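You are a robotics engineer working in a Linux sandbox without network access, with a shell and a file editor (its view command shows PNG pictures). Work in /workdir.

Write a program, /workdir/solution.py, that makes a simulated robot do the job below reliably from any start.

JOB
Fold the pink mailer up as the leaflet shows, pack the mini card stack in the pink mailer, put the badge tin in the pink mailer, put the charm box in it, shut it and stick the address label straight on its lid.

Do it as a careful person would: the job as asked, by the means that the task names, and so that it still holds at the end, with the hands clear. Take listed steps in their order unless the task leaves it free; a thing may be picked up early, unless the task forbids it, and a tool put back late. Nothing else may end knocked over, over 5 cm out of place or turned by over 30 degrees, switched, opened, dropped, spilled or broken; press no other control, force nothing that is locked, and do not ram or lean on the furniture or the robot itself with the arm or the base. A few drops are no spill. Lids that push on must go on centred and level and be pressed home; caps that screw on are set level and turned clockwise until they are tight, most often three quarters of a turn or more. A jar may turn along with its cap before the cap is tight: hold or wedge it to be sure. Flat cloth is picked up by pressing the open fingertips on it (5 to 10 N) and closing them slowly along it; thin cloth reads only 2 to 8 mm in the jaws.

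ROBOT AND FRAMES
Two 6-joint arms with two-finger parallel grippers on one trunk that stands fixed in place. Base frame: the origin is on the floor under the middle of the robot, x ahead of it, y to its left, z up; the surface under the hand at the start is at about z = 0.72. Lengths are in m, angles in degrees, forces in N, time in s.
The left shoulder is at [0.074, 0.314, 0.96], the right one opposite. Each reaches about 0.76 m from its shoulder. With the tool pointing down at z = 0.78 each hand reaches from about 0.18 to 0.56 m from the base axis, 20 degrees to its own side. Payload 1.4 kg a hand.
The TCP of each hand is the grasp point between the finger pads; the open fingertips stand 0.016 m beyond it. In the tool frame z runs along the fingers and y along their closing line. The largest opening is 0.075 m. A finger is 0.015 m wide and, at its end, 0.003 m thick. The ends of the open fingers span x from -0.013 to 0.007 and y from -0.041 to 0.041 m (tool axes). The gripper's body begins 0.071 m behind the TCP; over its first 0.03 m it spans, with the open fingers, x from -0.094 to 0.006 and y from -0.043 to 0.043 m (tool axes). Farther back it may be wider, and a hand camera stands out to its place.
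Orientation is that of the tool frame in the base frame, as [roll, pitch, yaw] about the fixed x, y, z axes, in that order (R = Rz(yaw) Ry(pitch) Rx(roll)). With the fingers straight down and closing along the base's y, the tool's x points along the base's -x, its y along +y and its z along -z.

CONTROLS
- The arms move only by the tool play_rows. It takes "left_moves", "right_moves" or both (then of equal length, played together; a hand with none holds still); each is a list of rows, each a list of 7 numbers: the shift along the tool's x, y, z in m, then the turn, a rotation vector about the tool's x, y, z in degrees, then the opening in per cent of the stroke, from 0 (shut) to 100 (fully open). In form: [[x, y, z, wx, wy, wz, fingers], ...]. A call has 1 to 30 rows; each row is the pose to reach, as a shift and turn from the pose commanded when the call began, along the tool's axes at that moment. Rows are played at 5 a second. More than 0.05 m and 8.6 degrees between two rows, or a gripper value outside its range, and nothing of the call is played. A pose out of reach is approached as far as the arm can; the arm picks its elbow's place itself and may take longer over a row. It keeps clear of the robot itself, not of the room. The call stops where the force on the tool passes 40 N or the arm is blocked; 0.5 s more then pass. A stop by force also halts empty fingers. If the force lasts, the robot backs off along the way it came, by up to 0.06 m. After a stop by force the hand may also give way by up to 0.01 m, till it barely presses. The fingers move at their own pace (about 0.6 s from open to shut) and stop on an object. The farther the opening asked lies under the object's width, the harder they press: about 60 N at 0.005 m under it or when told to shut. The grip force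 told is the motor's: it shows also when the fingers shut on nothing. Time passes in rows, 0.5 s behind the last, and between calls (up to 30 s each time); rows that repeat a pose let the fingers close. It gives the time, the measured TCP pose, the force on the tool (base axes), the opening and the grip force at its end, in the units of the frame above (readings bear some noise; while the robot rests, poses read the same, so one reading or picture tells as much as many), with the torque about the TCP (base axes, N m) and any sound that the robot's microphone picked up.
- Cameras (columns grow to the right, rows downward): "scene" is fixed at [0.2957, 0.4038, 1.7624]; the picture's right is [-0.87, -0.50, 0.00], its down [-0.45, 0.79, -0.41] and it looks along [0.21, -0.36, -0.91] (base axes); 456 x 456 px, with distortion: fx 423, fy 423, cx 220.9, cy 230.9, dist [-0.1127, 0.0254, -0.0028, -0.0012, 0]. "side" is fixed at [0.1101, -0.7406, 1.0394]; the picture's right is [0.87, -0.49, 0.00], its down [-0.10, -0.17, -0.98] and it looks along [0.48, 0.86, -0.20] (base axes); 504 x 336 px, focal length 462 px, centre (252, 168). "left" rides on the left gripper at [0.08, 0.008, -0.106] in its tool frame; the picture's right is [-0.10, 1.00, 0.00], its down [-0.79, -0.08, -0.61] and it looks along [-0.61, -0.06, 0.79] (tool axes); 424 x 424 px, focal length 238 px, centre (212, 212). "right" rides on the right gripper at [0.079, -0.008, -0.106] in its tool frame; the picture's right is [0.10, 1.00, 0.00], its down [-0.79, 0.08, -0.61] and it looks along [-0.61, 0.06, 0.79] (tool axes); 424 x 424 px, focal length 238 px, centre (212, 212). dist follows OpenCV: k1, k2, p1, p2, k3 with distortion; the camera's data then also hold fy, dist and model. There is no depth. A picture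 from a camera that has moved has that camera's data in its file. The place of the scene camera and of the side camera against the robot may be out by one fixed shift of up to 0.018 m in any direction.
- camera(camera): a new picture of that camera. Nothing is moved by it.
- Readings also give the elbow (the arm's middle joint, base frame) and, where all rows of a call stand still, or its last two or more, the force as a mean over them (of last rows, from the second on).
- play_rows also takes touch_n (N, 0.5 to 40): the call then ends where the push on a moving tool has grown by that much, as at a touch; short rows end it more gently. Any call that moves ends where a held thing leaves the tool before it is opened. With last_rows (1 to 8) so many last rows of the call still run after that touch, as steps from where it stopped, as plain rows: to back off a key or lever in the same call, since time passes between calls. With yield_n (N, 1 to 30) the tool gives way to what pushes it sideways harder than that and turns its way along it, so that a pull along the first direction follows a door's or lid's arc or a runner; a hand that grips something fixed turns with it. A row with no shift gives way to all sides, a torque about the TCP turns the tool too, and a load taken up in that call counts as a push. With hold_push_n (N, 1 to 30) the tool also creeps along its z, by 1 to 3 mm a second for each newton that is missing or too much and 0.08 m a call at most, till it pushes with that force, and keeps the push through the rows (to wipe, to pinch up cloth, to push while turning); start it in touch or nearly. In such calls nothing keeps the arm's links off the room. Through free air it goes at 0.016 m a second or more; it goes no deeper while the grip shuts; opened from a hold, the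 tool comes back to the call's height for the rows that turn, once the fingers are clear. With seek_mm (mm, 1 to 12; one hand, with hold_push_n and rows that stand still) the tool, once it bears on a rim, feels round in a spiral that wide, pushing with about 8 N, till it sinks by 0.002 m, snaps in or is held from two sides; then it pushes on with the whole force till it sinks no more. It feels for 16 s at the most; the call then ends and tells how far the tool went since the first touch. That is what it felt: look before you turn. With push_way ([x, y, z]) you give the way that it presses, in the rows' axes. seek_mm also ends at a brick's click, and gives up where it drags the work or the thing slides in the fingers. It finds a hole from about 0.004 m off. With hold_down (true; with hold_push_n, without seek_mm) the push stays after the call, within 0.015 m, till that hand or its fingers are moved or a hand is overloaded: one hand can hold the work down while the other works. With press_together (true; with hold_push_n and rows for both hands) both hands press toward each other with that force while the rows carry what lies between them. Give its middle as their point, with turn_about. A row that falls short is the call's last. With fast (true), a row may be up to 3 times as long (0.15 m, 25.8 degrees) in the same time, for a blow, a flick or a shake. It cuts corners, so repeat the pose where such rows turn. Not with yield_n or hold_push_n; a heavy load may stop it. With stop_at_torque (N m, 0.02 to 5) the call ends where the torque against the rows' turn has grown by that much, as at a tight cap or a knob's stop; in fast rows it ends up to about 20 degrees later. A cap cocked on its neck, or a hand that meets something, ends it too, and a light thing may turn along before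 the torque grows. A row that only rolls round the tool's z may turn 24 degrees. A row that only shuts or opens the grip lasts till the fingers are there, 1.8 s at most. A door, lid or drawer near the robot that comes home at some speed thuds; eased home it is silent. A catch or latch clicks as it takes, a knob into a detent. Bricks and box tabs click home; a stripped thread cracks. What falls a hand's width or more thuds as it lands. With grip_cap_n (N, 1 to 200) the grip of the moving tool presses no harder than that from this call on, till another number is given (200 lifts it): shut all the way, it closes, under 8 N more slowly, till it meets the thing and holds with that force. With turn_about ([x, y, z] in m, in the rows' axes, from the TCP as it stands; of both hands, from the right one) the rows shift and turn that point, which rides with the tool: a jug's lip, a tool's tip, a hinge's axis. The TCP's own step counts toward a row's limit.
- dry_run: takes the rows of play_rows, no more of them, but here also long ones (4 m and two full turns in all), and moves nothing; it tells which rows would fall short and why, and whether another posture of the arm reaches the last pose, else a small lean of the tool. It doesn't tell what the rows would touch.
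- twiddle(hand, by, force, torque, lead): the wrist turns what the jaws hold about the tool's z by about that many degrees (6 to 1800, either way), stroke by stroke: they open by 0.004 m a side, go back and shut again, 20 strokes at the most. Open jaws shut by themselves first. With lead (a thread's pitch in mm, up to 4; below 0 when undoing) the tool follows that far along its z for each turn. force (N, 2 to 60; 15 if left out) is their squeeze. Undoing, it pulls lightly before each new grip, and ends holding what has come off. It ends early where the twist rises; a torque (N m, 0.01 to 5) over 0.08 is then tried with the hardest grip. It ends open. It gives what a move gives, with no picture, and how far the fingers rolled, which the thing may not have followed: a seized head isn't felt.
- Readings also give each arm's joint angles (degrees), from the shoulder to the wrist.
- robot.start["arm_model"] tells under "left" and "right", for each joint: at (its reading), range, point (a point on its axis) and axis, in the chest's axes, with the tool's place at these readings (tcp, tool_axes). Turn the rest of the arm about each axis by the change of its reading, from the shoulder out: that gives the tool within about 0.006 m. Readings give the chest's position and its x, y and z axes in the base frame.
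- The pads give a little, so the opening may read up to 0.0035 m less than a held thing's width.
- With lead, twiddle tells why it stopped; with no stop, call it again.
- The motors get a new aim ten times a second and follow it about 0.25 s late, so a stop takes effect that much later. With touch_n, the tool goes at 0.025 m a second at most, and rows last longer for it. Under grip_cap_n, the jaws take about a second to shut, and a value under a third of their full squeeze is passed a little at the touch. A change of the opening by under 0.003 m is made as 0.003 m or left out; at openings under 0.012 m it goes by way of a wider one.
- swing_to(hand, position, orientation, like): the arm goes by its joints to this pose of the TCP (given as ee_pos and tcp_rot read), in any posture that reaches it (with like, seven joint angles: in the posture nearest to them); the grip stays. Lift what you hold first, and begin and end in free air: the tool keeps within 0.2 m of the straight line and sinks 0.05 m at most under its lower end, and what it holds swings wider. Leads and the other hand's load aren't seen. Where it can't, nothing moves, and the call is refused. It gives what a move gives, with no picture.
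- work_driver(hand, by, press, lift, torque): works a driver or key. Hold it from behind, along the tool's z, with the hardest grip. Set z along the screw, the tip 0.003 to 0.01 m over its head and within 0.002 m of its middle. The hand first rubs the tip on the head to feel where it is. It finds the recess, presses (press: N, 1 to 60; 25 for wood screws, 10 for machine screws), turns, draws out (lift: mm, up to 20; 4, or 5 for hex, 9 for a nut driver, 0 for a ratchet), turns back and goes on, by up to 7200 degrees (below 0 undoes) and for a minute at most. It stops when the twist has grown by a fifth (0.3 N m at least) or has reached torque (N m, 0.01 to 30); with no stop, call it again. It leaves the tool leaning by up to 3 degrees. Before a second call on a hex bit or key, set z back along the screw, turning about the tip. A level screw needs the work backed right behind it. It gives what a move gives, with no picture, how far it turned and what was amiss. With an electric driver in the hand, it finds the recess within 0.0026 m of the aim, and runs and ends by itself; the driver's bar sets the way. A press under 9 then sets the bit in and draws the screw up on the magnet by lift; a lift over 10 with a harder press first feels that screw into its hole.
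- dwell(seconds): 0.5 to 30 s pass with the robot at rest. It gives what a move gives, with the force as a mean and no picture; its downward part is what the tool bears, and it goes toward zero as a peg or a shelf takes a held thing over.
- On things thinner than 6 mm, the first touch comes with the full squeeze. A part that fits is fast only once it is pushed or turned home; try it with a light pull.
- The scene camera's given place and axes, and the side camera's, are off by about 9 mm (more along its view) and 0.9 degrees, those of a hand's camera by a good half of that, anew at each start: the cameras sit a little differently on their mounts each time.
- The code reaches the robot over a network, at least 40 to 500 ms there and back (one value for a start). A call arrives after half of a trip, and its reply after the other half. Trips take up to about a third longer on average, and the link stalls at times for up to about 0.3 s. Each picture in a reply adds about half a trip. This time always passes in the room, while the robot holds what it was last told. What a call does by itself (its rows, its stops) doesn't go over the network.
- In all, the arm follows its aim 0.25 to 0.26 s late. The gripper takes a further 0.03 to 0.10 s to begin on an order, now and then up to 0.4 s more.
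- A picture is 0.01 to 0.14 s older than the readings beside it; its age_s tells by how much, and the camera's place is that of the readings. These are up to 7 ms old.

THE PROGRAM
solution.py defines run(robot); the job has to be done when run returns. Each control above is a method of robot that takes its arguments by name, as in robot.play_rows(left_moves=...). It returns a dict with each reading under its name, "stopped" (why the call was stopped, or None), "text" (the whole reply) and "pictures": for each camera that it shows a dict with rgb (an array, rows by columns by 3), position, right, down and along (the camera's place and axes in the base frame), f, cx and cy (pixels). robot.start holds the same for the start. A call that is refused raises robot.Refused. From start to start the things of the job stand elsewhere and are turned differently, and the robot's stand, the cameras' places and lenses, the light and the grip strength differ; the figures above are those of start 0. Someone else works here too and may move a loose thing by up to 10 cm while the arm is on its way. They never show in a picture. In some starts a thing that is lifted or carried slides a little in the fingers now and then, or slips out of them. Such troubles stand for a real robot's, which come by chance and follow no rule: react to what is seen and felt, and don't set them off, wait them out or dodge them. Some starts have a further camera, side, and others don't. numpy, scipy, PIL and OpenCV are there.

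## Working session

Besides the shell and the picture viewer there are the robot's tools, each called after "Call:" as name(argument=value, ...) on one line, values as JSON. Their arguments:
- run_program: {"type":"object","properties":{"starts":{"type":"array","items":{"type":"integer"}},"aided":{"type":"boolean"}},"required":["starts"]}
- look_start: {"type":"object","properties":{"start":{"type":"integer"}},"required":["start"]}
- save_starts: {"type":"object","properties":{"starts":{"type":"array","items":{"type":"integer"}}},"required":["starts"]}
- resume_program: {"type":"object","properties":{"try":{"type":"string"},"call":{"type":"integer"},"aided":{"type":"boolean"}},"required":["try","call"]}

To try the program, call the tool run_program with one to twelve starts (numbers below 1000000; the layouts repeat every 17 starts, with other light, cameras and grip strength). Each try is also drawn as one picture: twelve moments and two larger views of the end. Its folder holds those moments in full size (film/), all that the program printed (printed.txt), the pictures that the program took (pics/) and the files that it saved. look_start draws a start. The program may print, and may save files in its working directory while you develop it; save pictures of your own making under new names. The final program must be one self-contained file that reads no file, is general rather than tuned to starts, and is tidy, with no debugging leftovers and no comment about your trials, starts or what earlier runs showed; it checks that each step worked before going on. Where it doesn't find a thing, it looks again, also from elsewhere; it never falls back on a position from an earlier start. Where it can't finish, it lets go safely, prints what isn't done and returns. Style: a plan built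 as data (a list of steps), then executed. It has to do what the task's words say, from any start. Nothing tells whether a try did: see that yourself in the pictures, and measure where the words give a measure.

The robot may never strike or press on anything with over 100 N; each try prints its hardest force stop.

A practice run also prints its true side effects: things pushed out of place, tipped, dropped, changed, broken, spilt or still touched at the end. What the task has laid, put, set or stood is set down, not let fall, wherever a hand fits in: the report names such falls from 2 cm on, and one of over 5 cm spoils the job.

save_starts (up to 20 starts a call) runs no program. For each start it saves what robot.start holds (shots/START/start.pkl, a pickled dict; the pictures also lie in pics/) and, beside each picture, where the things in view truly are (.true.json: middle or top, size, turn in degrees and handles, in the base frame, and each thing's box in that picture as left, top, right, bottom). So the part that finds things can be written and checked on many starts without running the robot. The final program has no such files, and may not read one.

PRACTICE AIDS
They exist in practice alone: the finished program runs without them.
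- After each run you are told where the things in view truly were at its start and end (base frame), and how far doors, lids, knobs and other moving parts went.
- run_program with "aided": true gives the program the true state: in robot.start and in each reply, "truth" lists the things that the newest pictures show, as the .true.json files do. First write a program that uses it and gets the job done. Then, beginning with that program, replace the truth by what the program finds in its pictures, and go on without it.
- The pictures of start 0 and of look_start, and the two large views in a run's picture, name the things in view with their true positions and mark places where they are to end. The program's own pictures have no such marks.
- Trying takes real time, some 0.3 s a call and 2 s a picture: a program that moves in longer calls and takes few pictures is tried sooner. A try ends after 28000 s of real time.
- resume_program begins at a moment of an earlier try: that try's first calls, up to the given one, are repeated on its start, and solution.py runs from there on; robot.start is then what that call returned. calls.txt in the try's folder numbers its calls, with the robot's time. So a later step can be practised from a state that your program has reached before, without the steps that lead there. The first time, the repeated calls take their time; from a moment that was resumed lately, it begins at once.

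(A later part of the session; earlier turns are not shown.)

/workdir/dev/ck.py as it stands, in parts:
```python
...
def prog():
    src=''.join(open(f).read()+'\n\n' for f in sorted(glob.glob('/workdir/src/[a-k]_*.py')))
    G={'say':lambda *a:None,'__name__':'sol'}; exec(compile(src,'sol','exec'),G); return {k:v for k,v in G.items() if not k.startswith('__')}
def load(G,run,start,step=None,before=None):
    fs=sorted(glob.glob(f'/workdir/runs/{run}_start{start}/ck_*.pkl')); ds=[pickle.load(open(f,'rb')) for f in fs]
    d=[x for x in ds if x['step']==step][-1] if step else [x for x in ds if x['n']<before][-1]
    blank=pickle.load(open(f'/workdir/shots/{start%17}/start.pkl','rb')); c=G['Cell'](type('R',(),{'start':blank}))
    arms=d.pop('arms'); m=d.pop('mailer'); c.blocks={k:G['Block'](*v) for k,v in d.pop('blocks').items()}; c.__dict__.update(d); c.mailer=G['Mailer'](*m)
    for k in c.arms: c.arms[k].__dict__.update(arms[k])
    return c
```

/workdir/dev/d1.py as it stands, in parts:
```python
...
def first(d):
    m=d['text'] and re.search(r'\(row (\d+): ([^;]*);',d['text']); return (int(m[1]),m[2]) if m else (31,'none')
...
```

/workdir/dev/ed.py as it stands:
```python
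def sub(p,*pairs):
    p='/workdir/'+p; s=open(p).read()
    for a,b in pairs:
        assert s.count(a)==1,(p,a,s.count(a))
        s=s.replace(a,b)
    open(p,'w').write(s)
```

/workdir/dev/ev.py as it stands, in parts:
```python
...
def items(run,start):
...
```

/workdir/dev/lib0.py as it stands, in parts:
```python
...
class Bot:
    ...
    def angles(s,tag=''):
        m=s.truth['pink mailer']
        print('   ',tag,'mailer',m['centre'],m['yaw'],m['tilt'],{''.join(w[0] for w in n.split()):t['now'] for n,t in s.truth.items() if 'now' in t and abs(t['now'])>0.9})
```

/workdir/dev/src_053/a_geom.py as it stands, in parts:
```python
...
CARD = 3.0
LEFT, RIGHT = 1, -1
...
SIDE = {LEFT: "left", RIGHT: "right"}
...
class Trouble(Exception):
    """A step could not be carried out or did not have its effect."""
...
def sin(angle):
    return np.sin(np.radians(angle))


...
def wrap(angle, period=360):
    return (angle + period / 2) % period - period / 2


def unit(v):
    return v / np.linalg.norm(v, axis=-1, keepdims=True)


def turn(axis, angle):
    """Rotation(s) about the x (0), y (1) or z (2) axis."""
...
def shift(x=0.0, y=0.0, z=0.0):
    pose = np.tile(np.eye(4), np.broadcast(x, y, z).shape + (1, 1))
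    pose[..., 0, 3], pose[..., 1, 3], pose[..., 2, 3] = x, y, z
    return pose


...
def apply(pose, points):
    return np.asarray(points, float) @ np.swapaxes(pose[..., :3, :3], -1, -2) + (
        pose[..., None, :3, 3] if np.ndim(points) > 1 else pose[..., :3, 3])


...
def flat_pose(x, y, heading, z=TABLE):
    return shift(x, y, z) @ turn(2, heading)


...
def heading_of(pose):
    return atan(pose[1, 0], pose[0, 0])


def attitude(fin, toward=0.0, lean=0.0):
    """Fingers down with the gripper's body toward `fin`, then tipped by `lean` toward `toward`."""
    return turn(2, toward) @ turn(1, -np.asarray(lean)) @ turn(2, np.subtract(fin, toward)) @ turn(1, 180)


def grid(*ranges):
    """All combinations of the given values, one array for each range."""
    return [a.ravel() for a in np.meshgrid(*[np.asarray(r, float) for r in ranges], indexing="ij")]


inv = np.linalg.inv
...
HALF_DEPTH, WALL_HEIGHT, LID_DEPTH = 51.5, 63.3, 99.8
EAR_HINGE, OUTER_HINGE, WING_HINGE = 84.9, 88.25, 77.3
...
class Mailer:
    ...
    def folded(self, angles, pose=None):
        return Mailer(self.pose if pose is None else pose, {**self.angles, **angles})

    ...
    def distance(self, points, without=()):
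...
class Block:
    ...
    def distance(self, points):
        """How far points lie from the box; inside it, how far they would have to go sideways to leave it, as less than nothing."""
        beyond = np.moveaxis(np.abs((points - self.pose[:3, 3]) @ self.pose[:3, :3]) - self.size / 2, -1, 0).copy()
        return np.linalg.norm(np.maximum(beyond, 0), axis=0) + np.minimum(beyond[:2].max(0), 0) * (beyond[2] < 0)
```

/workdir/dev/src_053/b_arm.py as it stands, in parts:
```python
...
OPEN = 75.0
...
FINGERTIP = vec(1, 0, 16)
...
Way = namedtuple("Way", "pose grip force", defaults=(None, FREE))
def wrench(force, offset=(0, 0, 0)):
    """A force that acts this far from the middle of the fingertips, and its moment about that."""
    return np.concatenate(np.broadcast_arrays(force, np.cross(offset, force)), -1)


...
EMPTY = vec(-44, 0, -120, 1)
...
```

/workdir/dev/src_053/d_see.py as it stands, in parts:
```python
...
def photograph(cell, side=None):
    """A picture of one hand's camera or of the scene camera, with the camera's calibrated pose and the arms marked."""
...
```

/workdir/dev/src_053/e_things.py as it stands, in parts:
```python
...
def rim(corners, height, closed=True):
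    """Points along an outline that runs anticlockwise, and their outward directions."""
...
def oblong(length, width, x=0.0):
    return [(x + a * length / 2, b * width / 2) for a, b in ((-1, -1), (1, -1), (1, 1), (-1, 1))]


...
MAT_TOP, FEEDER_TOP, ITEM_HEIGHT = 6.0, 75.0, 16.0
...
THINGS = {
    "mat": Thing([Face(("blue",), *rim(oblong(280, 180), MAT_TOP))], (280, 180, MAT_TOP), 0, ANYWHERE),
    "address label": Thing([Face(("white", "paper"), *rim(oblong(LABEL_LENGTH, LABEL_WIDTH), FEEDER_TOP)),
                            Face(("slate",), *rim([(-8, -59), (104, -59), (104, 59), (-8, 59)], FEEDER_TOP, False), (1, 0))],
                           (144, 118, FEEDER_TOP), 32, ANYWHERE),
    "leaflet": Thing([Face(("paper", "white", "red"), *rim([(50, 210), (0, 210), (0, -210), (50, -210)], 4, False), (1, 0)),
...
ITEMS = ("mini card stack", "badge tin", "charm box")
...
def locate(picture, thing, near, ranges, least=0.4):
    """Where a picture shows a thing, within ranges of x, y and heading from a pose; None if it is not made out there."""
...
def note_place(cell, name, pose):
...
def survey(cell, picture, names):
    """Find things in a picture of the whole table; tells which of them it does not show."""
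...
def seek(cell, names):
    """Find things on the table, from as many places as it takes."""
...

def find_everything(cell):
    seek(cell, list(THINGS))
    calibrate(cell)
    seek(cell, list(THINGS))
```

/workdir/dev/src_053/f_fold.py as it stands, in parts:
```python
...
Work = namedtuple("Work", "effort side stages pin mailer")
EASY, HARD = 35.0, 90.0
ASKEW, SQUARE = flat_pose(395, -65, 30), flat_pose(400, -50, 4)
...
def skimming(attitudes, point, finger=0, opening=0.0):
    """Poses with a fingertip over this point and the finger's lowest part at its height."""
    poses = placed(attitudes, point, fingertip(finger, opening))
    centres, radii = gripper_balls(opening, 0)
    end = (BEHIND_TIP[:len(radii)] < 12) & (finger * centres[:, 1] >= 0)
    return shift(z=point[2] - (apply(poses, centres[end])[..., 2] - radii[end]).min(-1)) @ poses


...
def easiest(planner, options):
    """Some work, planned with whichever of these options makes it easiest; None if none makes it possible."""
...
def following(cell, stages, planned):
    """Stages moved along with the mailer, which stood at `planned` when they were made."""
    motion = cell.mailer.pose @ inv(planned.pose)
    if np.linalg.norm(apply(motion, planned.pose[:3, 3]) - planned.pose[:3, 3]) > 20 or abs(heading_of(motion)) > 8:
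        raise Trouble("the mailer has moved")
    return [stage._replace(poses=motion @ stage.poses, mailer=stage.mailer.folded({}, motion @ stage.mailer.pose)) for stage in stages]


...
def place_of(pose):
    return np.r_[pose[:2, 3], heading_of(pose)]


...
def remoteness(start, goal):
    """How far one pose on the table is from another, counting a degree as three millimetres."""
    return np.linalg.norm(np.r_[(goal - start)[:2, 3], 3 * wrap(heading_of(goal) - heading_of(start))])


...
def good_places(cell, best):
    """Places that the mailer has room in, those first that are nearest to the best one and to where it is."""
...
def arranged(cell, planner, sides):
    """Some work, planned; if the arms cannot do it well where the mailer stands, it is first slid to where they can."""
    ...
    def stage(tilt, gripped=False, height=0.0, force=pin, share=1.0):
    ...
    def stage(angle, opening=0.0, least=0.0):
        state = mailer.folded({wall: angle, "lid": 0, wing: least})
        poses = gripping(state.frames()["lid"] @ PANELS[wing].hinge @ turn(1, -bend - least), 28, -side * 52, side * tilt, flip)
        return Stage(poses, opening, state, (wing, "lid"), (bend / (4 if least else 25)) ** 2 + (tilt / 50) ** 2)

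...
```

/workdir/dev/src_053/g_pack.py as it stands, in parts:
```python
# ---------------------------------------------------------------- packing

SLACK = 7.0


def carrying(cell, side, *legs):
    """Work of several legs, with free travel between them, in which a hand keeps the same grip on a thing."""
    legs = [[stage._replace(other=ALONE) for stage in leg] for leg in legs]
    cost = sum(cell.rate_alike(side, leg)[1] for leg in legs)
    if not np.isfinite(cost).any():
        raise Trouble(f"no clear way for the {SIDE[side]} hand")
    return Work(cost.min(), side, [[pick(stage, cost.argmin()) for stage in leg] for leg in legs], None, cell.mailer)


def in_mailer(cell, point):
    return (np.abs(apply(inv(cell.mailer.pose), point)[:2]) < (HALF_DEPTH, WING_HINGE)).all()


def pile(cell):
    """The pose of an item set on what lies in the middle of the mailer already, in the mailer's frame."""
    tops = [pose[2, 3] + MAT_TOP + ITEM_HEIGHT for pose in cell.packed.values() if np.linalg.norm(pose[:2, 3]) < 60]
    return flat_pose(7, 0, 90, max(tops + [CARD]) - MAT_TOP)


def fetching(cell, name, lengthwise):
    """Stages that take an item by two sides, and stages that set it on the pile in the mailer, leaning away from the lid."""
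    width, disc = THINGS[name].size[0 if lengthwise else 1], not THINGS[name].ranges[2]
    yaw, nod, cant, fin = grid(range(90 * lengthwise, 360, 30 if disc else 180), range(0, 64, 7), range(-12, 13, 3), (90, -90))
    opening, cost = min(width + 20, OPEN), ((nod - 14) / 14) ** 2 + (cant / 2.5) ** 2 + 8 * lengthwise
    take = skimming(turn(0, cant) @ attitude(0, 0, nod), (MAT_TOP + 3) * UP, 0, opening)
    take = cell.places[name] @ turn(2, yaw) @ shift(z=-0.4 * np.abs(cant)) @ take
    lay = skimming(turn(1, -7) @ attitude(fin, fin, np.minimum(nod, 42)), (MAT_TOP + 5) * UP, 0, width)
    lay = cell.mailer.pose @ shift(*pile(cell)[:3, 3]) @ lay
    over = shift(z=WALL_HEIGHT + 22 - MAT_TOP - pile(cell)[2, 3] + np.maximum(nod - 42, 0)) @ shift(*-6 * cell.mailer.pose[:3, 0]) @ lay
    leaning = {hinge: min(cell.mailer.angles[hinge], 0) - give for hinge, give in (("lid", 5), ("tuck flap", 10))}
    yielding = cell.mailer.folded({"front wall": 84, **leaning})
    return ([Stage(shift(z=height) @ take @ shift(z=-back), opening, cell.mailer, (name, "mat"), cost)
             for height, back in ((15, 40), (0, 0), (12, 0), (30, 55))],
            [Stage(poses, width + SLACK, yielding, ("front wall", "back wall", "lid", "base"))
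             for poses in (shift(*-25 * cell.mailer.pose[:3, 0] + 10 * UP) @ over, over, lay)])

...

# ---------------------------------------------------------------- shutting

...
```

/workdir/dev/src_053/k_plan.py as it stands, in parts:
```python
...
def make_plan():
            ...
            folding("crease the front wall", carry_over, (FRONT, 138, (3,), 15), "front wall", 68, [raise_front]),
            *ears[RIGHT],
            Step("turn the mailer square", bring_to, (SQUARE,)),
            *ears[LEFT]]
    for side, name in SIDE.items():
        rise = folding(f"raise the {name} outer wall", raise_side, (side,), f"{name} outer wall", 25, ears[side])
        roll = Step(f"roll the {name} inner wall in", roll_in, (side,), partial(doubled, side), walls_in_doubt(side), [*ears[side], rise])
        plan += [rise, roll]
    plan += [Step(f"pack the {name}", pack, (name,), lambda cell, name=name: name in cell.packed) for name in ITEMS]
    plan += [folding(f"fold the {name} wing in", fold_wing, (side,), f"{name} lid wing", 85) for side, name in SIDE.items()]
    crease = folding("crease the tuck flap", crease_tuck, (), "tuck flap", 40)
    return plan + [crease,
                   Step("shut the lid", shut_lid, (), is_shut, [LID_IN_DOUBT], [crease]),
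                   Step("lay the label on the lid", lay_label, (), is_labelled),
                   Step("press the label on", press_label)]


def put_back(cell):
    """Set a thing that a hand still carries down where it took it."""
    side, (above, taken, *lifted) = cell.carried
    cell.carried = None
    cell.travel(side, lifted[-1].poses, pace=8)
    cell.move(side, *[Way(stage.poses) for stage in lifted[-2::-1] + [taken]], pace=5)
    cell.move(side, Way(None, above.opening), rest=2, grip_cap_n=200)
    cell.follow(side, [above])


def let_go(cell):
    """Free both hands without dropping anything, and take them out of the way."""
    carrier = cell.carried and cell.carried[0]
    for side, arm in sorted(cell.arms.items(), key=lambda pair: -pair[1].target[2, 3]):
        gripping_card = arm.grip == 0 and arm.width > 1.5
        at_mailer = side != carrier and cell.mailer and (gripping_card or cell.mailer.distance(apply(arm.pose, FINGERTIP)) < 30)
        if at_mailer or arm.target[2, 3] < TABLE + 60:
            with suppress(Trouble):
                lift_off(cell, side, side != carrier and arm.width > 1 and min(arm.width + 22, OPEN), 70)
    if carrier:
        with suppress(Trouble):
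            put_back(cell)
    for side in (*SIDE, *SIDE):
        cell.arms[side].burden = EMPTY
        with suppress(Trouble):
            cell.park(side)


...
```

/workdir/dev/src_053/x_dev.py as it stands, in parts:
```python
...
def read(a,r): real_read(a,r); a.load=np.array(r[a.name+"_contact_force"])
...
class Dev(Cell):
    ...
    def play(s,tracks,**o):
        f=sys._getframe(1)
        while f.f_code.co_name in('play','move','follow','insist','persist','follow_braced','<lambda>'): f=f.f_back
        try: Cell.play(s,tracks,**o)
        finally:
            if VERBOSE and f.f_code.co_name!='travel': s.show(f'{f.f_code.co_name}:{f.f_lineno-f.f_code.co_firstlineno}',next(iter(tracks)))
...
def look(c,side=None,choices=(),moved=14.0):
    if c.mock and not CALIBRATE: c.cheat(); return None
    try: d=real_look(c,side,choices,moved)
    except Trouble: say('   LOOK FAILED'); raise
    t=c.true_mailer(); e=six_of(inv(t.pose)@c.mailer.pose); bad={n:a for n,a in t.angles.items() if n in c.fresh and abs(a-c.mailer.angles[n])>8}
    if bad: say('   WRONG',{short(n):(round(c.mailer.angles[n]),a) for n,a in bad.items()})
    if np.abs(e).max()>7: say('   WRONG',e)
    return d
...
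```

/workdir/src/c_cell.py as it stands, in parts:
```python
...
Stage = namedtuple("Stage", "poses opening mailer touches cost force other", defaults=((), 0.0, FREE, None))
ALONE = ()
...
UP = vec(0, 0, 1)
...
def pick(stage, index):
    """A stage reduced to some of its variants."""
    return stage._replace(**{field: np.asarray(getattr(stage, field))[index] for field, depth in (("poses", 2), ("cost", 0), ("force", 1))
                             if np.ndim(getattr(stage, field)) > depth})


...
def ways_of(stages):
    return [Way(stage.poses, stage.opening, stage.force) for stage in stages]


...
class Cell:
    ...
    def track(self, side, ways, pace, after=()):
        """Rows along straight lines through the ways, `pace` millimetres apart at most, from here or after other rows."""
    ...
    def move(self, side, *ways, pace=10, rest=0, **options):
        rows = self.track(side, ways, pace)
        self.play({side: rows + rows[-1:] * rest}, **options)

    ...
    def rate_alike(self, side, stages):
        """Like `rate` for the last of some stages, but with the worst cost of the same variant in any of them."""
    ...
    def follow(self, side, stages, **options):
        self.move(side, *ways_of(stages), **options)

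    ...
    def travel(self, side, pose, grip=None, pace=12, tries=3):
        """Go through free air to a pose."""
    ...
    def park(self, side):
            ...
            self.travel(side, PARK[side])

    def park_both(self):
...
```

```bash
cd /workdir; grep -h "found #.*/ 0.2 \|found #.*/ 0.33" runs/05[12]_start*/printed.txt runs/05[12]_start*/out.txt 2>/dev/null | sort -u | cut -c1-80 | awk '{$1="";$2="";print}' | sort | awk 'NR%2==0' | head -40
cat > dev/e_tmp.py <<'E'
import re
s=open('../src/g_pack.py').read()
head,tail=s.split('# ---------------------------------------------------------------- shutting')
new='''# ---------------------------------------------------------------- packing

Grip = namedtuple("Grip", "width yaw nod cant fin cost")
SLACK = 7.0             # by how much the fingers open inside the mailer
STEEP, FLAT = 28, 63    # how far the fingers may lean inside the mailer, and how far over the table
WING_ROOM = 62.0        # an item that reaches farther to a side is in the way of the lid's wing


def carrying(cell, side, *legs):
    """Work of several legs, with free travel between them, in which a hand keeps the same grip on a thing."""
    legs = [[stage._replace(other=ALONE) for stage in leg] for leg in legs]
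    cost = sum(cell.rate_alike(side, leg)[1] for leg in legs)
    if not np.isfinite(cost).any():
        raise Trouble(f"no clear way for the {SIDE[side]} hand")
    return Work(cost.min(), side, [[pick(stage, cost.argmin()) for stage in leg] for leg in legs], None, cell.mailer)


def pile(cell, name):
    """The pose, in the mailer's frame, of an item set on those that go in before it."""
    below = [cell.packed[other] for other in ITEMS[:ITEMS.index(name)] if other in cell.packed]
    tops = [pose[2, 3] + MAT_TOP + ITEM_HEIGHT for pose in below]
    return flat_pose(7, np.clip(below[0][1, 3], -15, 15) if below else 0, 90, max(tops + [CARD]) - MAT_TOP)


def seen_inside(cell, picture, name, least):
    """Whether a picture shows an item in the mailer; its place there is noted."""
    pose = locate(picture, THINGS[name], cell.mailer.pose @ pile(cell, name), (50, 70, THINGS[name].ranges[2]), least)
    inside = pose is not None and (np.abs((inv(cell.mailer.pose) @ pose)[:2, 3]) < (HALF_DEPTH, WING_HINGE)).all()
    if inside:
        cell.packed[name] = inv(cell.mailer.pose) @ pose
        cell.blocks.pop(name, None)
    return inside


def is_packed(name, cell):
    return name in cell.packed and abs(cell.packed[name][1, 3]) + THINGS[name].size[0] / 2 < WING_ROOM + 2 * cell.attempt


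def grips(name, lengthwise, most=STEEP):
    """The ways to hold an item by two sides, with fingers that lean no farther than this."""
    disc = not THINGS[name].ranges[2]
    yaw, nod, cant, fin = grid(range(90 * lengthwise, 360, 30 if disc else 180), range(0, most + 1, 7), range(-12, 13, 3), (90, -90))
    return Grip(THINGS[name].size[0 if lengthwise else 1], yaw, nod, cant, fin, ((nod - 14) / 14) ** 2 + (cant / 2.5) ** 2 + 8 * lengthwise)


def taking(cell, name, grip, place):
    """Stages that take an item from a place on the table."""
    opening = min(grip.width + 20, OPEN)
    take = skimming(turn(0, grip.cant) @ attitude(0, 0, grip.nod), (MAT_TOP + 3) * UP, 0, opening)
    take = place @ turn(2, grip.yaw) @ shift(z=-0.4 * np.abs(grip.cant)) @ take
    return [Stage(shift(z=height) @ take @ shift(z=-back), opening, cell.mailer, (name, "mat"), grip.cost)
            for height, back in ((15, 40), (0, 0), (12, 0), (30, 55))]


def laying(cell, grip, place):
    """Stages that set an item on a place in the mailer, leaning away from the lid."""
    lay = skimming(turn(1, -7) @ attitude(grip.fin, grip.fin, grip.nod), (MAT_TOP + 5) * UP, 0, grip.width)
    lay = cell.mailer.pose @ flat_pose(*place[:2, 3], wrap(heading_of(place), 90), place[2, 3]) @ lay
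    over = shift(z=WALL_HEIGHT + 22 - MAT_TOP - place[2, 3]) @ shift(*-6 * cell.mailer.pose[:3, 0]) @ lay
    leaning = {hinge: min(cell.mailer.angles[hinge], 0) - give for hinge, give in (("lid", 5), ("tuck flap", 10))}
    yielding = cell.mailer.folded({"front wall": 84, **leaning})
    return [Stage(poses, grip.width + SLACK, yielding, ("front wall", "back wall", "lid", "base"))
            for poses in (shift(*-25 * cell.mailer.pose[:3, 0] + 10 * UP) @ over, over, lay)]


def plan_carrying(cell, name, goal, side):
    """Work that takes an item to a place on the table or, without one, to the pile in the mailer."""
    def planner(lengthwise):
        grip = grips(name, lengthwise, STEEP if goal is None else FLAT)
        setting = laying(cell, grip, pile(cell, name)) if goal is None else taking(cell, name, grip, goal)
        return carrying(cell, side, taking(cell, name, grip, cell.places[name]), setting)

    length, width = THINGS[name].size[:2]
    work = easiest(planner, (False, True) if width < length < OPEN - 10 else (False,))
    if work is None:
        raise Trouble(f"the {SIDE[side]} hand cannot get at the {name}")
    return work


def spot(cell, side, name):
    """Find a thing anew: with a hand's camera or, failing that, with the scene camera and the arms out of the way."""
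    picture, expected = photograph(cell, side), cell.places[name]
    pose = locate(picture, THINGS[name], expected, (120, 120, THINGS[name].ranges[2]))
    sight = unit(expected[:3, 3] - picture.eye)
    if pose is None:
        seek(cell, [name])
    elif sight[2] > -0.5:       # so flat a view tells the bearing only
        across = unit(np.cross(sight, UP))
        note_place(cell, name, shift(*across * (across @ (pose - expected)[:3, 3])) @ expected)
    else:
        note_place(cell, name, pose)


def check_grip(cell, side, name):
    if min(abs(cell.arms[side].width - width) for width in THINGS[name].size[:2]) > 6:
        raise Trouble(f"the {name} is not in the fingers")


def grip_item(cell, side, name, near, stage):
    """Go by way of a pose near an item, then slowly round it, and close the fingers."""
    rows = cell.track(side, [Way(near)], 10)
    cell.play({side: rows + cell.track(side, ways_of([stage]), 4, rows)})
    cell.move(side, Way(None, 0), rest=6, grip_cap_n=18)
    check_grip(cell, side, name)


def approach(cell, side, name, planner):
    """Bring a hand over an item, going by its own camera; gives the stages that take it and those that set it down."""
    for _ in range(4):
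        expected, (take, setting) = cell.places[name], planner(side).stages
        cell.travel(side, take[0].poses, take[0].opening)
        spot(cell, side, name)
        if remoteness(expected, cell.places[name]) < 25:
            if not np.allclose(cell.arms[side].target, take[0].poses, atol=3):
                cell.travel(side, take[0].poses, take[0].opening)
            return [stage._replace(poses=cell.places[name] @ inv(expected) @ stage.poses) for stage in take], setting
    raise Trouble(f"the {name} does not stay where it was seen")


def take_up(cell, side, name, planner):
    """Lift an item off the table; gives the stages that set it down."""
    cell.park(-side)
    take, setting = approach(cell, side, name, planner)
    grip_item(cell, side, name, shift(z=8) @ take[1].poses @ shift(z=-16), take[1])
    cell.move(side, *[Way(stage.poses) for stage in take[2:]], pace=12)
    cell.blocks.pop(name)
    cell.carried = side, take
    cell.arms[side].burden = np.r_[FINGERTIP - (0, 0, 6), THINGS[name].size[0] / 2]
    return setting


def put_down(cell):
    """Set a thing that a hand carries down, by going back through stages that would take it from there."""
    side, (above, taken, *lifted) = cell.carried
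    cell.travel(side, lifted[-1].poses, pace=8)
    cell.move(side, *[Way(stage.poses) for stage in lifted[-2::-1] + [taken]], pace=5)
    cell.move(side, Way(None, above.opening), rest=2, grip_cap_n=200)
    cell.arms[side].burden, cell.carried = EMPTY, None
    cell.follow(side, [above])


def free_places(cell, name):
    """Places on the mat, or on the table on the mailer's side of it, with room for an item and the fingers; the handiest first."""
    (length, width, _), mat = THINGS[name].size, cell.blocks["mat"]
    here, side = place_of(cell.places[name]), np.sign((mat.pose - cell.mailer.pose)[1, 3])
    places = np.stack(grid(range(320, 541, 20), range(-400, 401, 20), range(0, 180, 30) if THINGS[name].ranges[2] else [0]), 1)
    outline = rim(oblong(length + 6, width + 36), 1)[0]
    points = apply(flat_pose(*places.T), np.vstack([outline, outline / 2]))
    gaps = np.min([block.distance(points).min(1) for other, block in cell.blocks.items() if other not in (name, "mat")], axis=0)
    on_mat = mat.distance(apply(flat_pose(*places.T), rim(oblong(length, width), 1)[0])).max(1) < -3
    inward = (mat.distance(points).min(1) > 3) & (side * (places[:, 1] - mat.pose[1, 3]) < 0) & (side * places[:, 1] > -200)
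    edge = apply(inv(cell.places["table's edge"]), points)[..., 0].min(1)
    free = (on_mat | inward) & (gaps > 12) & (cell.mailer.distance(points).min(1) > 40) & (edge > 20)
    costs = np.hypot(places[:, 0] - 400, places[:, 1] - side * 200) + np.linalg.norm(places[:, :2] - here[:2], axis=1) / 3 - 60 * on_mat
    chosen = []
    for place in places[free][np.argsort(costs[free])]:
        if len(chosen) < 30 and all(remoteness(pose, flat_pose(*place)) > 35 for pose in chosen):
            chosen.append(flat_pose(*place))
    return chosen


def bring_nearer(cell, name):
    """Set an item that no steep hand gets at on a place where one does."""
    here, best, least = cell.places[name], None, np.inf
    for pose in free_places(cell, name):
        note_place(cell, name, pose)
        goal, packing = cell.places[name], easiest(partial(plan_carrying, cell, name, None), (LEFT, RIGHT))
        note_place(cell, name, here)
        moving = packing and easiest(partial(plan_carrying, cell, name, goal), (LEFT, RIGHT))
        if moving and packing.effort + moving.effort / 2 < least:
            best, least = (moving.side, goal), packing.effort + moving.effort / 2
        if least < EASY:
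            break
    if best is None:
        raise Trouble(f"the arms cannot get at the {name}")
    side, goal = best
    setting = take_up(cell, side, name, partial(plan_carrying, cell, name, goal))
    cell.travel(side, setting[-1].poses, pace=8)
    check_grip(cell, side, name)
    cell.carried = side, setting
    put_down(cell)
    note_place(cell, name, goal)


def lay_in(cell, side, name, ways, lay):
    """Lower an item through some ways to its place in the mailer, let go of it and see where it lies."""
    def height():
        return (cell.arms[side].pose - lay[2].poses)[2, 3]

    rows = cell.track(side, ways, 8)
    cell.play({side: rows + cell.track(side, [Way(lay[2].poses)], 4, rows)})
    if height() > 6:
        cell.move(side, Way(None, None, wrench(-3 * UP)), rest=2)
    if height() > 18:
        raise Trouble(f"the {name} does not go down into the mailer")
    check_grip(cell, side, name)
    cell.move(side, Way(None, lay[0].opening), rest=2, grip_cap_n=200)
    cell.arms[side].burden, cell.carried = EMPTY, None
    cell.follow(side, lay[1::-1], pace=10)
    cell.move(side, Way(None, OPEN))
    if not seen_inside(cell, look(cell, side), name, 0.2):
        raise Trouble(f"the {name} is not seen in the mailer")


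def carry_in(cell, name):
    planner = partial(plan_carrying, cell, name, None)
    survey_again(cell)
    if not within_reach(cell, name) or cell.attempt > 1 and not easiest(planner, SIDE):
        bring_nearer(cell, name)
    side = arranged(cell, planner, (LEFT, RIGHT)).side
    lay = take_up(cell, side, name, planner)
    cell.travel(side, lay[0].poses, pace=9)
    check_grip(cell, side, name)
    look(cell, side)
    lay = following(cell, lay, lay[0].mailer)
    lay_in(cell, side, name, [Way(lay[1].poses), Way(shift(z=12) @ lay[2].poses)], lay)


def within_reach(cell, name):
    """Whether a steep hand can take an item, leaving the mailer out of account."""
    stages = [stage._replace(mailer=None) for stage in taking(cell, name, grips(name, False), cell.places[name])]
    work = easiest(lambda side: carrying(cell, side, stages), SIDE)
    return work is not None and work.effort < EASY


def centre(cell, name):
    """Take an item that lies too far to a side of the mailer, and set it in the middle."""
    def planner(side):
        place = cell.packed[name]
        grip = grips(name, bool(abs(sin(heading_of(place))) < 0.7))
        there = [stage._replace(opening=stage.opening + 5, cost=grip.cost) for stage in laying(cell, grip, place)]
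        return carrying(cell, side, there + laying(cell, grip, pile(cell, name)))

    work = arranged(cell, planner, (LEFT, RIGHT))
    side = work.side
    cell.park(-side)
    cell.travel(side, work.stages[0][0].poses, OPEN)
    seen_inside(cell, look(cell, side), name, 0.3)
    if not is_packed(name, cell):
        above, over, take, *lay = planner(side).stages[0]
        cell.travel(side, above.poses, above.opening)
        cell.follow(side, [over])
        grip_item(cell, side, name, shift(z=22) @ take.poses, take)
        lay_in(cell, side, name, [Way(shift(z=7) @ stage.poses) for stage in (take, lay[2])], lay)


def pack(cell, name):
    (centre if name in cell.packed else carry_in)(cell, name)


def find_item(cell, name):
    """Find an item after a mishap: it may lie in the mailer already."""
    cell.park_both()
    if not seen_inside(cell, photograph(cell), name, 0.33) and name not in cell.packed:
        seek(cell, [name])


'''
open('../src/g_pack.py','w').write(new+'# ---------------------------------------------------------------- shutting'+tail)
from ed import sub
sub('src/e_things.py',('''def find_everything(cell):''','''def survey_again(cell):
    """Note where the scene camera shows the things that someone may have moved; what it does not show counts as unmoved."""
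    cell.park_both()
    survey(cell, photograph(cell), [name for name in ("mat", *ITEMS) if name not in cell.packed])


def find_everything(cell):'''))
s=open('../src/k_plan.py').read()
i,j=s.index('def put_back'),s.index('def let_go')
open('../src/k_plan.py','w').write(s[:i]+s[j:])
sub('src/k_plan.py',('''            put_back(cell)
''','''            put_down(cell)
    cell.carried = None
'''),('lambda cell, name=name: name in cell.packed','partial(is_packed, name)'))
E
cp -r src dev/src_053b; cd dev; python3 e_tmp.py; cd ..; grep -n "carried\|pile(\|in_mailer" src/h_label.py src/f_fold.py src/x_dev.py src/k_plan.py; grep -n "^def wrap" -A4 src/*.py; grep -n "^def apply" -A6 src/a_geom.py; grep -n "^def shift" -A8 src/a_geom.py
```

```text
  badge tin 1.0 / 0.2 [ -0.4 -3. -79.5]
  badge tin 1.0 / 0.2 [ -1.1 -2.7 -80.7]
  badge tin 1.0 / 0.2 [ 0.2 -2.8 -79.6]
  badge tin 1.0 / 0.2 [ 0.3 -3.6 -80.1]
  badge tin 1.0 / 0.2 [-1. -2.3 73.8]
  charm box 0.78 / 0.2 [-0.6 0. 0. ]
  charm box 0.79 / 0.2 [ 2.2 -1.6 -0.9]
  charm box 0.79 / 0.2 [0.9 0.8 0.1]
  charm box 0.8 / 0.2 [0.3 2.1 0.1]
  charm box 0.8 / 0.2 [0.9 1. 0.2]
  mini card stack 0.39 / 0.2 [ 2.2 -6. -1. ]
  mini card stack 0.42 / 0.2 [ 0.3 -5.3 0.5]
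  mini card stack 0.49 / 0.2 [ 1.6 -4.8 0.8]
  mini card stack 0.54 / 0.2 [ 0.1 -5.8 0.4]
  mini card stack 0.59 / 0.2 [ 0.1 -5.2 -0.1]
src/h_label.py:83:    cell.carried = side, [take[0], take[1], take[3], take[4]]
src/h_label.py:98:    cell.carried = None
src/f_fold.py:484:        return Stage(poses, opening, state, carried_by(wall), (tilt / 60) ** 2 + (along / 60) ** 2, wrench(-force * UP))
src/f_fold.py:604:    touches, nods = carried_by(outer) + [f"{SIDE[side]} {end} ear" for end in END.values()], range(-52, 53, 4)
src/k_plan.py:50:    carrier = cell.carried and cell.carried[0]
src/k_plan.py:60:    cell.carried = None
src/a_geom.py:54:def wrap(angle, period=360):
src/a_geom.py-55-    return (angle + period / 2) % period - period / 2
src/a_geom.py-56-
src/a_geom.py-57-
src/a_geom.py-58-def unit(v):
89:def apply(pose, points):
90-    return np.asarray(points, float) @ np.swapaxes(pose[..., :3, :3], -1, -2) + (
91-        pose[..., None, :3, 3] if np.ndim(points) > 1 else pose[..., :3, 3])
92-
93-
94-def about(point, rotation):
95-    return shift(*point) @ rotation @ shift(*-np.asarray(point, float))
72:def shift(x=0.0, y=0.0, z=0.0):
73-    pose = np.tile(np.eye(4), np.broadcast(x, y, z).shape + (1, 1))
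74-    pose[..., 0, 3], pose[..., 1, 3], pose[..., 2, 3] = x, y, z
75-    return pose
76-
77-
78-def pose_of(six):
79-    """Pose from a shift and a rotation vector."""
80-    pose = shift(*six[:3])
```

```bash
cd /workdir/dev; cat > e_tmp.py <<'E'
from ed import sub
sub('src/e_things.py',('''def survey_again(cell):''','''def survey_again(cell, known=None):'''),('''if name not in cell.packed])''','''if name != known and name not in cell.packed])'''))
sub('src/g_pack.py',('''stage.poses) for stage in take], setting
''','''stage.poses) for stage in take], setting
        survey_again(cell, name)
'''))
E
python3 e_tmp.py; cat > t1.py <<'E'
from ck import *
import time
G=prog(); globals().update(G)
PL=pickle.load(open('/workdir/dev/places.pkl','rb'))
for lay in map(int,sys.argv[1:]):
    c=load(G,'052',{0:102,12:29,13:47}.get(lay,102),'pack the mini card stack'); c.packed={}
    m=c.mailer
    if lay not in (0,12,13):
        for n,(P,) in PL[lay].items(): note_place(c,n,P)
        c.mailer=m.folded({},good_places(c,SQUARE)[0])
    for name in ITEMS:
        t=time.time()
        st=[s._replace(mailer=None) for s in taking(c,name,grips(name,False),c.places[name])]
        w=easiest(lambda side:carrying(c,side,st),SIDE); p=easiest(partial(plan_carrying,c,name,None),(LEFT,RIGHT))
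        print(lay,name[:5],place_of(c.places[name]).round(),'reach',w and (round(w.effort),w.side),'pack',p and (round(p.effort),p.side),'%.1fs'%(time.time()-t),end=' | ')
        c.blocks.pop(name); c.packed[name]=pile(c,name)
    print()
E
(timeout 200 python3 t1.py 0 12 13 1 2 3 4 5 > /tmp/a.txt 2>&1 &) ; timeout 200 python3 t1.py 6 7 8 9 10 11 14 15 16; sleep 2; cat /tmp/a.txt
```

```text
Traceback (most recent call last):
  File "/workdir/dev/t1.py", line 6, in <module>
    c=load(G,'052',{0:102,12:29,13:47}.get(lay,102),'pack the mini card stack'); c.packed={}
  File "/workdir/dev/ck.py", line 9, in load
    d=[x for x in ds if x['step']==step][-1] if step else [x for x in ds if x['n']<before][-1]
      ~~~~~~~~~~~~~~~~~~~~~~~~~~~~~~~~~~^^^^
IndexError: list index out of rangeTraceback (most recent call last):
  File "/workdir/dev/t1.py", line 6, in <module>
    c=load(G,'052',{0:102,12:29,13:47}.get(lay,102),'pack the mini card stack'); c.packed={}
  File "/workdir/dev/ck.py", line 9, in load
    d=[x for x in ds if x['step']==step][-1] if step else [x for x in ds if x['n']<before][-1]
      ~~~~~~~~~~~~~~~~~~~~~~~~~~~~~~~~~~^^^^
IndexError: list index out of range
```

```bash
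cd /workdir/dev; python3 - <<'E'
import glob,pickle
for d in sorted(glob.glob('/workdir/runs/052_start*')):
    print(d[-4:],[pickle.load(open(f,'rb'))['step'][:16] for f in sorted(glob.glob(d+'/ck_*.pkl'))][-9:])
E
```

```text
t102 ['find everything', 'slide the blank ', 'loosen the front', 'loosen the left ', 'raise the back w', 'crease the back ', 'raise the front ']
rt22 ['pack the mini ca', 'pack the badge t', 'pack the charm b', 'fold the left wi', 'fold the right w', 'crease the tuck ', 'shut the lid', 'lay the label on', 'press the label ']
rt24 ['roll the left in', 'raise the right ', 'roll the right i', 'pack the mini ca', 'pack the badge t', 'pack the charm b', 'fold the left wi', 'fold the right w', 'crease the tuck ']
rt26 ['pack the mini ca', 'pack the badge t', 'pack the charm b', 'fold the left wi', 'fold the right w', 'crease the tuck ', 'shut the lid', 'lay the label on', 'press the label ']
rt29 ['raise the front ', 'crease the front', 'fold the right f', 'fold the right b', 'turn the mailer ', 'fold the left fr', 'fold the left ba', 'raise the left o', 'roll the left in']
rt37 ['pack the mini ca', 'pack the badge t', 'pack the charm b', 'fold the left wi', 'fold the right w', 'crease the tuck ', 'shut the lid', 'lay the label on', 'press the label ']
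rt42 ['raise the left o', 'roll the left in', 'raise the right ', 'roll the right i', 'pack the mini ca', 'pack the badge t', 'pack the charm b', 'fold the left wi', 'fold the right w']
rt45 ['pack the mini ca', 'pack the badge t', 'pack the charm b', 'fold the left wi', 'fold the right w', 'crease the tuck ', 'shut the lid', 'lay the label on', 'press the label ']
rt47 ['pack the mini ca', 'pack the badge t', 'pack the charm b', 'fold the left wi', 'fold the right w', 'crease the tuck ', 'shut the lid', 'lay the label on', 'press the label ']
rt49 ['roll the right i', 'pack the mini ca', 'pack the badge t', 'pack the charm b', 'fold the left wi', 'fold the right w', 'crease the tuck ', 'shut the lid', 'lay the label on']
rt50 ['pack the mini ca', 'pack the badge t', 'pack the charm b', 'fold the left wi', 'fold the right w', 'crease the tuck ', 'shut the lid', 'lay the label on', 'press the label ']
rt55 ['pack the mini ca', 'pack the badge t', 'pack the charm b', 'fold the left wi', 'fold the right w', 'crease the tuck ', 'shut the lid', 'lay the label on', 'press the label ']
```

```bash
cd /workdir/dev; sed -i "s/{0:102,12:29,13:47}.get(lay,102)/47/; s/if lay not in (0,12,13)/if 1/" t1.py; (timeout 200 python3 t1.py 0 12 13 1 2 3 4 5 > /tmp/a.txt 2>&1 &) ; timeout 200 python3 t1.py 6 7 8 9 10 11 14 15 16; sleep 2; cat /tmp/a.txt
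```

```text
6 mini  [535. 410.  20.] reach (0, 1) pack (1, 1) 0.1s | 6 badge [579. 329.   6.] reach (0, 1) pack (0, 1) 0.3s | 6 charm [576. 234.  11.] reach (0, 1) pack (0, 1) 0.1s | 
7 mini  [409. 217. -80.] reach (0, 1) pack (1, 1) 0.1s | 7 badge [322. 187. -94.] reach (0, 1) pack (0, 1) 0.4s | 7 charm [229. 207. -89.] reach (2, 1) pack (2, 1) 0.1s | 
8 mini  [360. 145. 112.] reach (0, 1) pack (1, 1) 0.1s | 8 badge [440. 191.  98.] reach (0, 1) pack (0, 1) 0.4s | 8 charm [534. 190. 103.] reach (0, 1) pack (0, 1) 0.1s | 
9 mini  [370. 265.  76.] reach (0, 1) pack (1, 1) 0.1s | 9 badge [462. 256.  62.] reach (0, 1) pack (0, 1) 0.5s | 9 charm [538. 199.  67.] reach (0, 1) pack (0, 1) 0.1s | 
10 mini  [353. 382.  81.] reach (0, 1) pack (1, 1) 0.1s | 10 badge [445. 382.  67.] reach (0, 1) pack (0, 1) 0.5s | 10 charm [526. 333.  72.] reach (0, 1) pack (0, 1) 0.1s | 
11 mini  [ 588.  169. -105.] reach (7, 1) pack (8, 1) 0.1s | 11 badge [ 497.  179. -119.] reach (0, 1) pack (0, 1) 0.5s | 11 charm [ 421.  236. -114.] reach (0, 1) pack (0, 1) 0.1s | 
14 mini  [392. 455.   1.] reach (0, 1) pack (1, 1) 0.1s | 14 badge [407. 364. -13.] reach (0, 1) pack (0, 1) 0.5s | 14 charm [372. 276.  -8.] reach (0, 1) pack (0, 1) 0.1s | 
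15 mini  [285. 364.  99.] reach (0, 1) pack (1, 1) 0.1s | 15 badge [373. 392.  85.] reach (0, 1) pack (0, 1) 0.5s | 15 charm [466. 370.  90.] reach (0, 1) pack (0, 1) 0.1s | 
16 mini  [ 438.  100. -175.] reach (0, 1) pack None 0.1s | 16 badge [416. 190. 171.] reach (0, 1) pack (0, 1) 0.5s | 16 charm [445. 280. 176.] reach (0, 1) pack (0, 1) 0.1s | 
0 mini  [ 682.  254. -122.] reach None pack None 0.1s | 0 badge [ 597.  292. -136.] reach (0, 1) pack (0, 1) 0.3s | 0 charm [ 543.  369. -131.] reach (0, 1) pack (0, 1) 0.1s | 
12 mini  [356. 334.  82.] reach (0, 1) pack (1, 1) 0.1s | 12 badge [448. 336.  68.] reach (0, 1) pack (0, 1) 0.5s | 12 charm [530. 288.  73.] reach (0, 1) pack (0, 1) 0.1s | 
13 mini  [400. 168. 100.] reach (0, 1) pack (1, 1) 0.1s | 13 badge [488. 197.  86.] reach (0, 1) pack (0, 1) 0.5s | 13 charm [580. 176.  91.] reach (2, 1) pack (2, 1) 0.1s | 
1 mini  [ 611.  164. -114.] reach (14, 1) pack (15, 1) 0.1s | 1 badge [ 522.  188. -128.] reach (0, 1) pack (0, 1) 0.4s | 1 charm [ 456.  257. -123.] reach (0, 1) pack (0, 1) 0.1s | 
2 mini  [551. 203. -61.] reach (0, 1) pack (1, 1) 0.1s | 2 badge [478. 147. -75.] reach (0, 1) pack (0, 1) 0.4s | 2 charm [384. 135. -70.] reach (0, 1) pack (0, 1) 0.1s | 
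3 mini  [441. 160. -99.] reach (0, 1) pack (1, 1) 0.1s | 3 badge [ 349.  160. -113.] reach (0, 1) pack (0, 1) 0.5s | 3 charm [ 268.  209. -108.] reach (0, 1) pack (0, 1) 0.1s | 
4 mini  [553. 348. -85.] reach (0, 1) pack (1, 1) 0.1s | 4 badge [464. 327. -99.] reach (0, 1) pack (0, 1) 0.5s | 4 charm [373. 355. -94.] reach (0, 1) pack (0, 1) 0.1s | 
5 mini  [465. 209.  89.] reach (0, 1) pack (1, 1) 0.1s | 5 badge [557. 221.  75.] reach (0, 1) pack (0, 1) 0.3s | 5 charm [644. 182.  80.] reach None pack (9, 1) 0.1s | 
```

```bash
cd /workdir/dev; cat > e_tmp.py <<'E'
from ed import sub
sub('src/g_pack.py',('''def grips(name, lengthwise, most=STEEP):
    """The ways to hold an item by two sides, with fingers that lean no farther than this."""
    disc = not THINGS[name].ranges[2]
    yaw, nod, cant, fin = grid(range(90 * lengthwise, 360, 30 if disc else 180), range(0, most + 1, 7), range(-12, 13, 3), (90, -90))
    return Grip(THINGS[name].size[0 if lengthwise else 1], yaw, nod, cant, fin, ((nod - 14) / 14) ** 2 + (cant / 2.5) ** 2 + 8 * lengthwise)
''','''def grips(name, most=STEEP):
    """The ways to hold an item across its width and, if it is short enough, across its length, with fingers that lean no farther."""
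    length, width = THINGS[name].size[:2]
    for across in (0, 90) if width < length < OPEN - 10 else (0,):
        yaw, nod, cant, fin = grid(range(across, 360, 180 if width < length else 30), range(0, most + 1, 7), range(-12, 13, 3), (90, -90))
        yield Grip(length if across else width, yaw, nod, cant, fin, ((nod - 14) / 14) ** 2 + (cant / 2.5) ** 2 + across / 11)
'''),
('''    def planner(lengthwise):
        grip = grips(name, lengthwise, STEEP if goal is None else FLAT)
''','''    def planner(grip):
'''),
('''    length, width = THINGS[name].size[:2]
    work = easiest(planner, (False, True) if width < length < OPEN - 10 else (False,))
''','''    work = easiest(planner, grips(name, STEEP if goal is None else FLAT))
'''),
('''def within_reach(cell, name):
    """Whether a steep hand can take an item, leaving the mailer out of account."""
    stages = [stage._replace(mailer=None) for stage in taking(cell, name, grips(name, False), cell.places[name])]
    work = easiest(lambda side: carrying(cell, side, stages), SIDE)
    return work is not None and work.effort < EASY


''',''),
('''def carry_in(cell, name):''','''def within_reach(cell, name):
    """Whether a steep hand can take an item, if the mailer is not in its way."""
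    ways = [[stage._replace(mailer=None) for stage in taking(cell, name, grip, cell.places[name])] for grip in grips(name)]
    work = easiest(lambda choice: carrying(cell, *choice), [(side, stages) for side in SIDE for stages in ways])
    return work is not None and work.effort < EASY


def carry_in(cell, name):'''),
('''        grip = grips(name, bool(abs(sin(heading_of(place))) < 0.7))
''','''        grip = list(grips(name))[0 if abs(sin(heading_of(place))) > 0.7 else -1]
'''))
E
python3 e_tmp.py; cat p.sh; grep -n "FROM\|SET\b\|UPTO\|TRIES" ../src/x_dev.py | cut -c1-220; cat ../src/y2.py ../src/y4.py; tail -30 ../src/x_dev.py | cut -c1-200
```

```text
#!/bin/bash
# p.sh RUN START [from-regex] [drop-regex]
cd /workdir; echo "== $1 $2"; sed -n "/${3:->> }/,\$p" runs/$1_start$2/out.txt | grep -v "level\|NO WAY\|thread\|^  File\|^    [a-z~^]\|^ *[~^]" | grep -v "${4:-^   look}" | sed -E 's/ 72[12]\.[0-9]?\]/]/; s/ [a-z]+~?=-?(0\.[0-9]|1\.[0-9])\b//g; s/ [a-z]+~=[-0-9.]+//g; s/ lag \[[^]]*\]//; s/ +/ /g; s/\[ /[/g; s/stopped in row/row/; s/\(the readings.*//' | cut -c1-${W:-170}
140:        s.robot.set(**SET); s.wait(.5); s.cheat(); s.station=SQUARE if FROM>11 else ASKEW; return
153:T0=time.time(); LIMIT=72; TRIES=4; VERBOSE=1; TEXT=0; CALIBRATE=0; FROM=1; TO=99; SET={}
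157:    CELL=c=Dev(robot); ATTEMPTS=TRIES
160:        undone=execute(c,plan[names.index(c.step)+1:TO] if c.step else plan[:1]+plan[FROM:TO])
def main(c):
    c.cheat(); a=c.arms[RIGHT]; say(a.aim,a.joints,c.robot.start['right_joint angles']); c.park(LEFT); say(a.aim,a.joints)
    say(np.array(c.route(RIGHT,a.solve(PARK[RIGHT])[0],75))); c.park(RIGHT); say(a.joints)
def main(c):
    c.begin(); c.sounds=[]; c.step=None if c.mock else 'x'
    if c.mock: c.robot.set(**SET); c.wait(.5); c.cheat(); c.station=SQUARE
    c.observe('start')
    steps(c,(raise_side,RIGHT),(straighten_back,RIGHT),(roll_in,RIGHT))
GOON=0
SET=dict(fw=(80,140),bw=(78,138),llw=10,rfe=84,rbe=80,lfe=83,lbe=81,low=44,liw=45)
TRIES=1
def find_everything(s):
    if s.mock and not CALIBRATE:
        s.cheat()
        for k in SIDE: s.park(k)
        for n,(P,) in pickle.load(open('/workdir/dev/places.pkl','rb'))[s.robot.layout].items(): note_place(s,n,P)
        s.robot.set(**SET); s.wait(.5); s.cheat(); s.station=SQUARE if FROM>11 else ASKEW; return
    real_find(s); s.G=s.mailer.pose@inv(s.true_mailer().pose)
    for n in THINGS:
        t=s.truth.get(n); P=s.places.get(n)
        if t: say('   ',n,np.r_[(inv(s.G)@P)[:2,3]-1000*np.array(t['centre'][:2]),wrap(heading_of(P)-t['yaw']-90*(n=='address label'),180)])
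    say('G',six_of(inv(s.true_mailer().pose)@s.G@s.true_mailer().pose))
real_perform=perform
def perform(c,step):
    say('>>',step.name,'[%.0f min, cpu %.0f s]'%((time.time()-T0)/60,time.process_time())); t=time.time()
    if time.time()-T0>LIMIT*60: raise TimeoutError('time')
    try: real_perform(c,step)
    except (Trouble,np.linalg.LinAlgError) as e: say('   TROUBLE',e); c.show('then'); raise
    c.show('done'); step.action in (pack,lay_label,press_label,shut_lid) and c.things(); c.checkpoint(step.name)
T0=time.time(); LIMIT=72; TRIES=4; VERBOSE=1; TEXT=0; CALIBRATE=0; FROM=1; TO=99; SET={}
def run(robot):
    import traceback
    global CELL,ATTEMPTS
    CELL=c=Dev(robot); ATTEMPTS=TRIES
    try:
        variant(c); plan=make_plan(); names=[s.name for s in plan]
        undone=execute(c,plan[names.index(c.step)+1:TO] if c.step else plan[:1]+plan[FROM:TO])
        while undone and not c.mock and names.index(undone[0].name)>=names.index('roll the left inner wall in') and undone[1:]:
            say('SKIP',undone[0].name); undone=execute(c,undone[1:])
        let_go(c); c.mock or c.call('camera',camera='scene'); c.show('END'); say('UNDONE',len(undone),undone and undone[0].name)
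    except Exception: say(''.join(traceback.format_exc().splitlines(True)[-7:]))
```

```bash
cd /workdir/dev; cat box.sh bx.sh shut.sh | cut -c1-420; sed -n 111,120p sim.py | cut -c1-300
```

```text
#!/bin/bash
# box.sh LAYOUT FROM TO "extra SET" args...   (steps 18.. = pack)
cd /workdir; L=$1; A=$2; B=$3; S=$4; shift 4
dev/m.sh $L x_dev.py y1.py "G={'FROM':$A,'TO':$B,'KIND':1,'GOON':0,'SET':dict(fw=86,bw=86,lfe=90,lbe=90,rfe=90,rbe=90,low=90,lwt=90,liw=90,row=90,rwt=90,riw=90,$S),'VERBOSE':${V:-1}}" "pose=${P:-(.40,-.05,4)}" "$@"
#!/bin/bash
/workdir/dev/box.sh "$@" | sed 's/lfe=90 lbe=90 low=90 lwt=90 liw=90//; s/rfe=90 rbe=90 row=90 rwt=90 riw=90//' | awk '/NO WAY/{n++; if(n>3) next} {print}'
#!/bin/bash
cd /workdir; S=${S:-fw=86,bw=86,llw=105,rlw=105,tf=53}
W=200 dev/m.sh ${L:-0} x_dev.py y1.py film=${FILM:-0.6} "G={'FROM':24,'TO':25,'TRIES':1,'SET':dict(lfe=90,lbe=90,rfe=90,rbe=90,low=90,lwt=90,liw=90,row=90,rwt=90,riw=90,$S),$G}" "pose=(${P:-.37,-.05,10})" mu_table=.45 mu_finger=${MU:-.7} "$@" | grep -v "NO WAY\|recovered\| back \|things" | sed -E 's/ (rfe|rbe|lfe|lbe|low|lwt|liw|row|rwt|riw)=[-0-9.]+//g; s/ lag \[[^]]*\]//; s/ +/ /g; s/ 721.4\]/]/'
    def set(s,**a):
        for n,v in a.items():
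            v,m=v if isinstance(v,tuple) else (v,max(v/.62+7,7) if v>3 else 7); i=[''.join(w[0] for w in x.split()) for x in s.hn].index(n); s.mx[i]=m; s.rest[i]=v-.1*(m-.45*(m-7))*(v>3); s.d.qpos[s.hq[i]]=np.radians(v)
        s.m.qpos_spring[s.hq]=np.radians(s.rest); mj.mj_forward(s.m,s.d)
    def q(s,h): return np.degrees(s.d.qpos[s.qa[h]])+s.ch[h].at-s.off[h]
    def ang(s): return dict(zip(s.hn,np.degrees(s.d.qpos[s.hq])))
    def step(s,t):
        M,D=s.m,s.d
        for _ in range(int(round(t/.02))):
            for k,h in enumerate(H):
```

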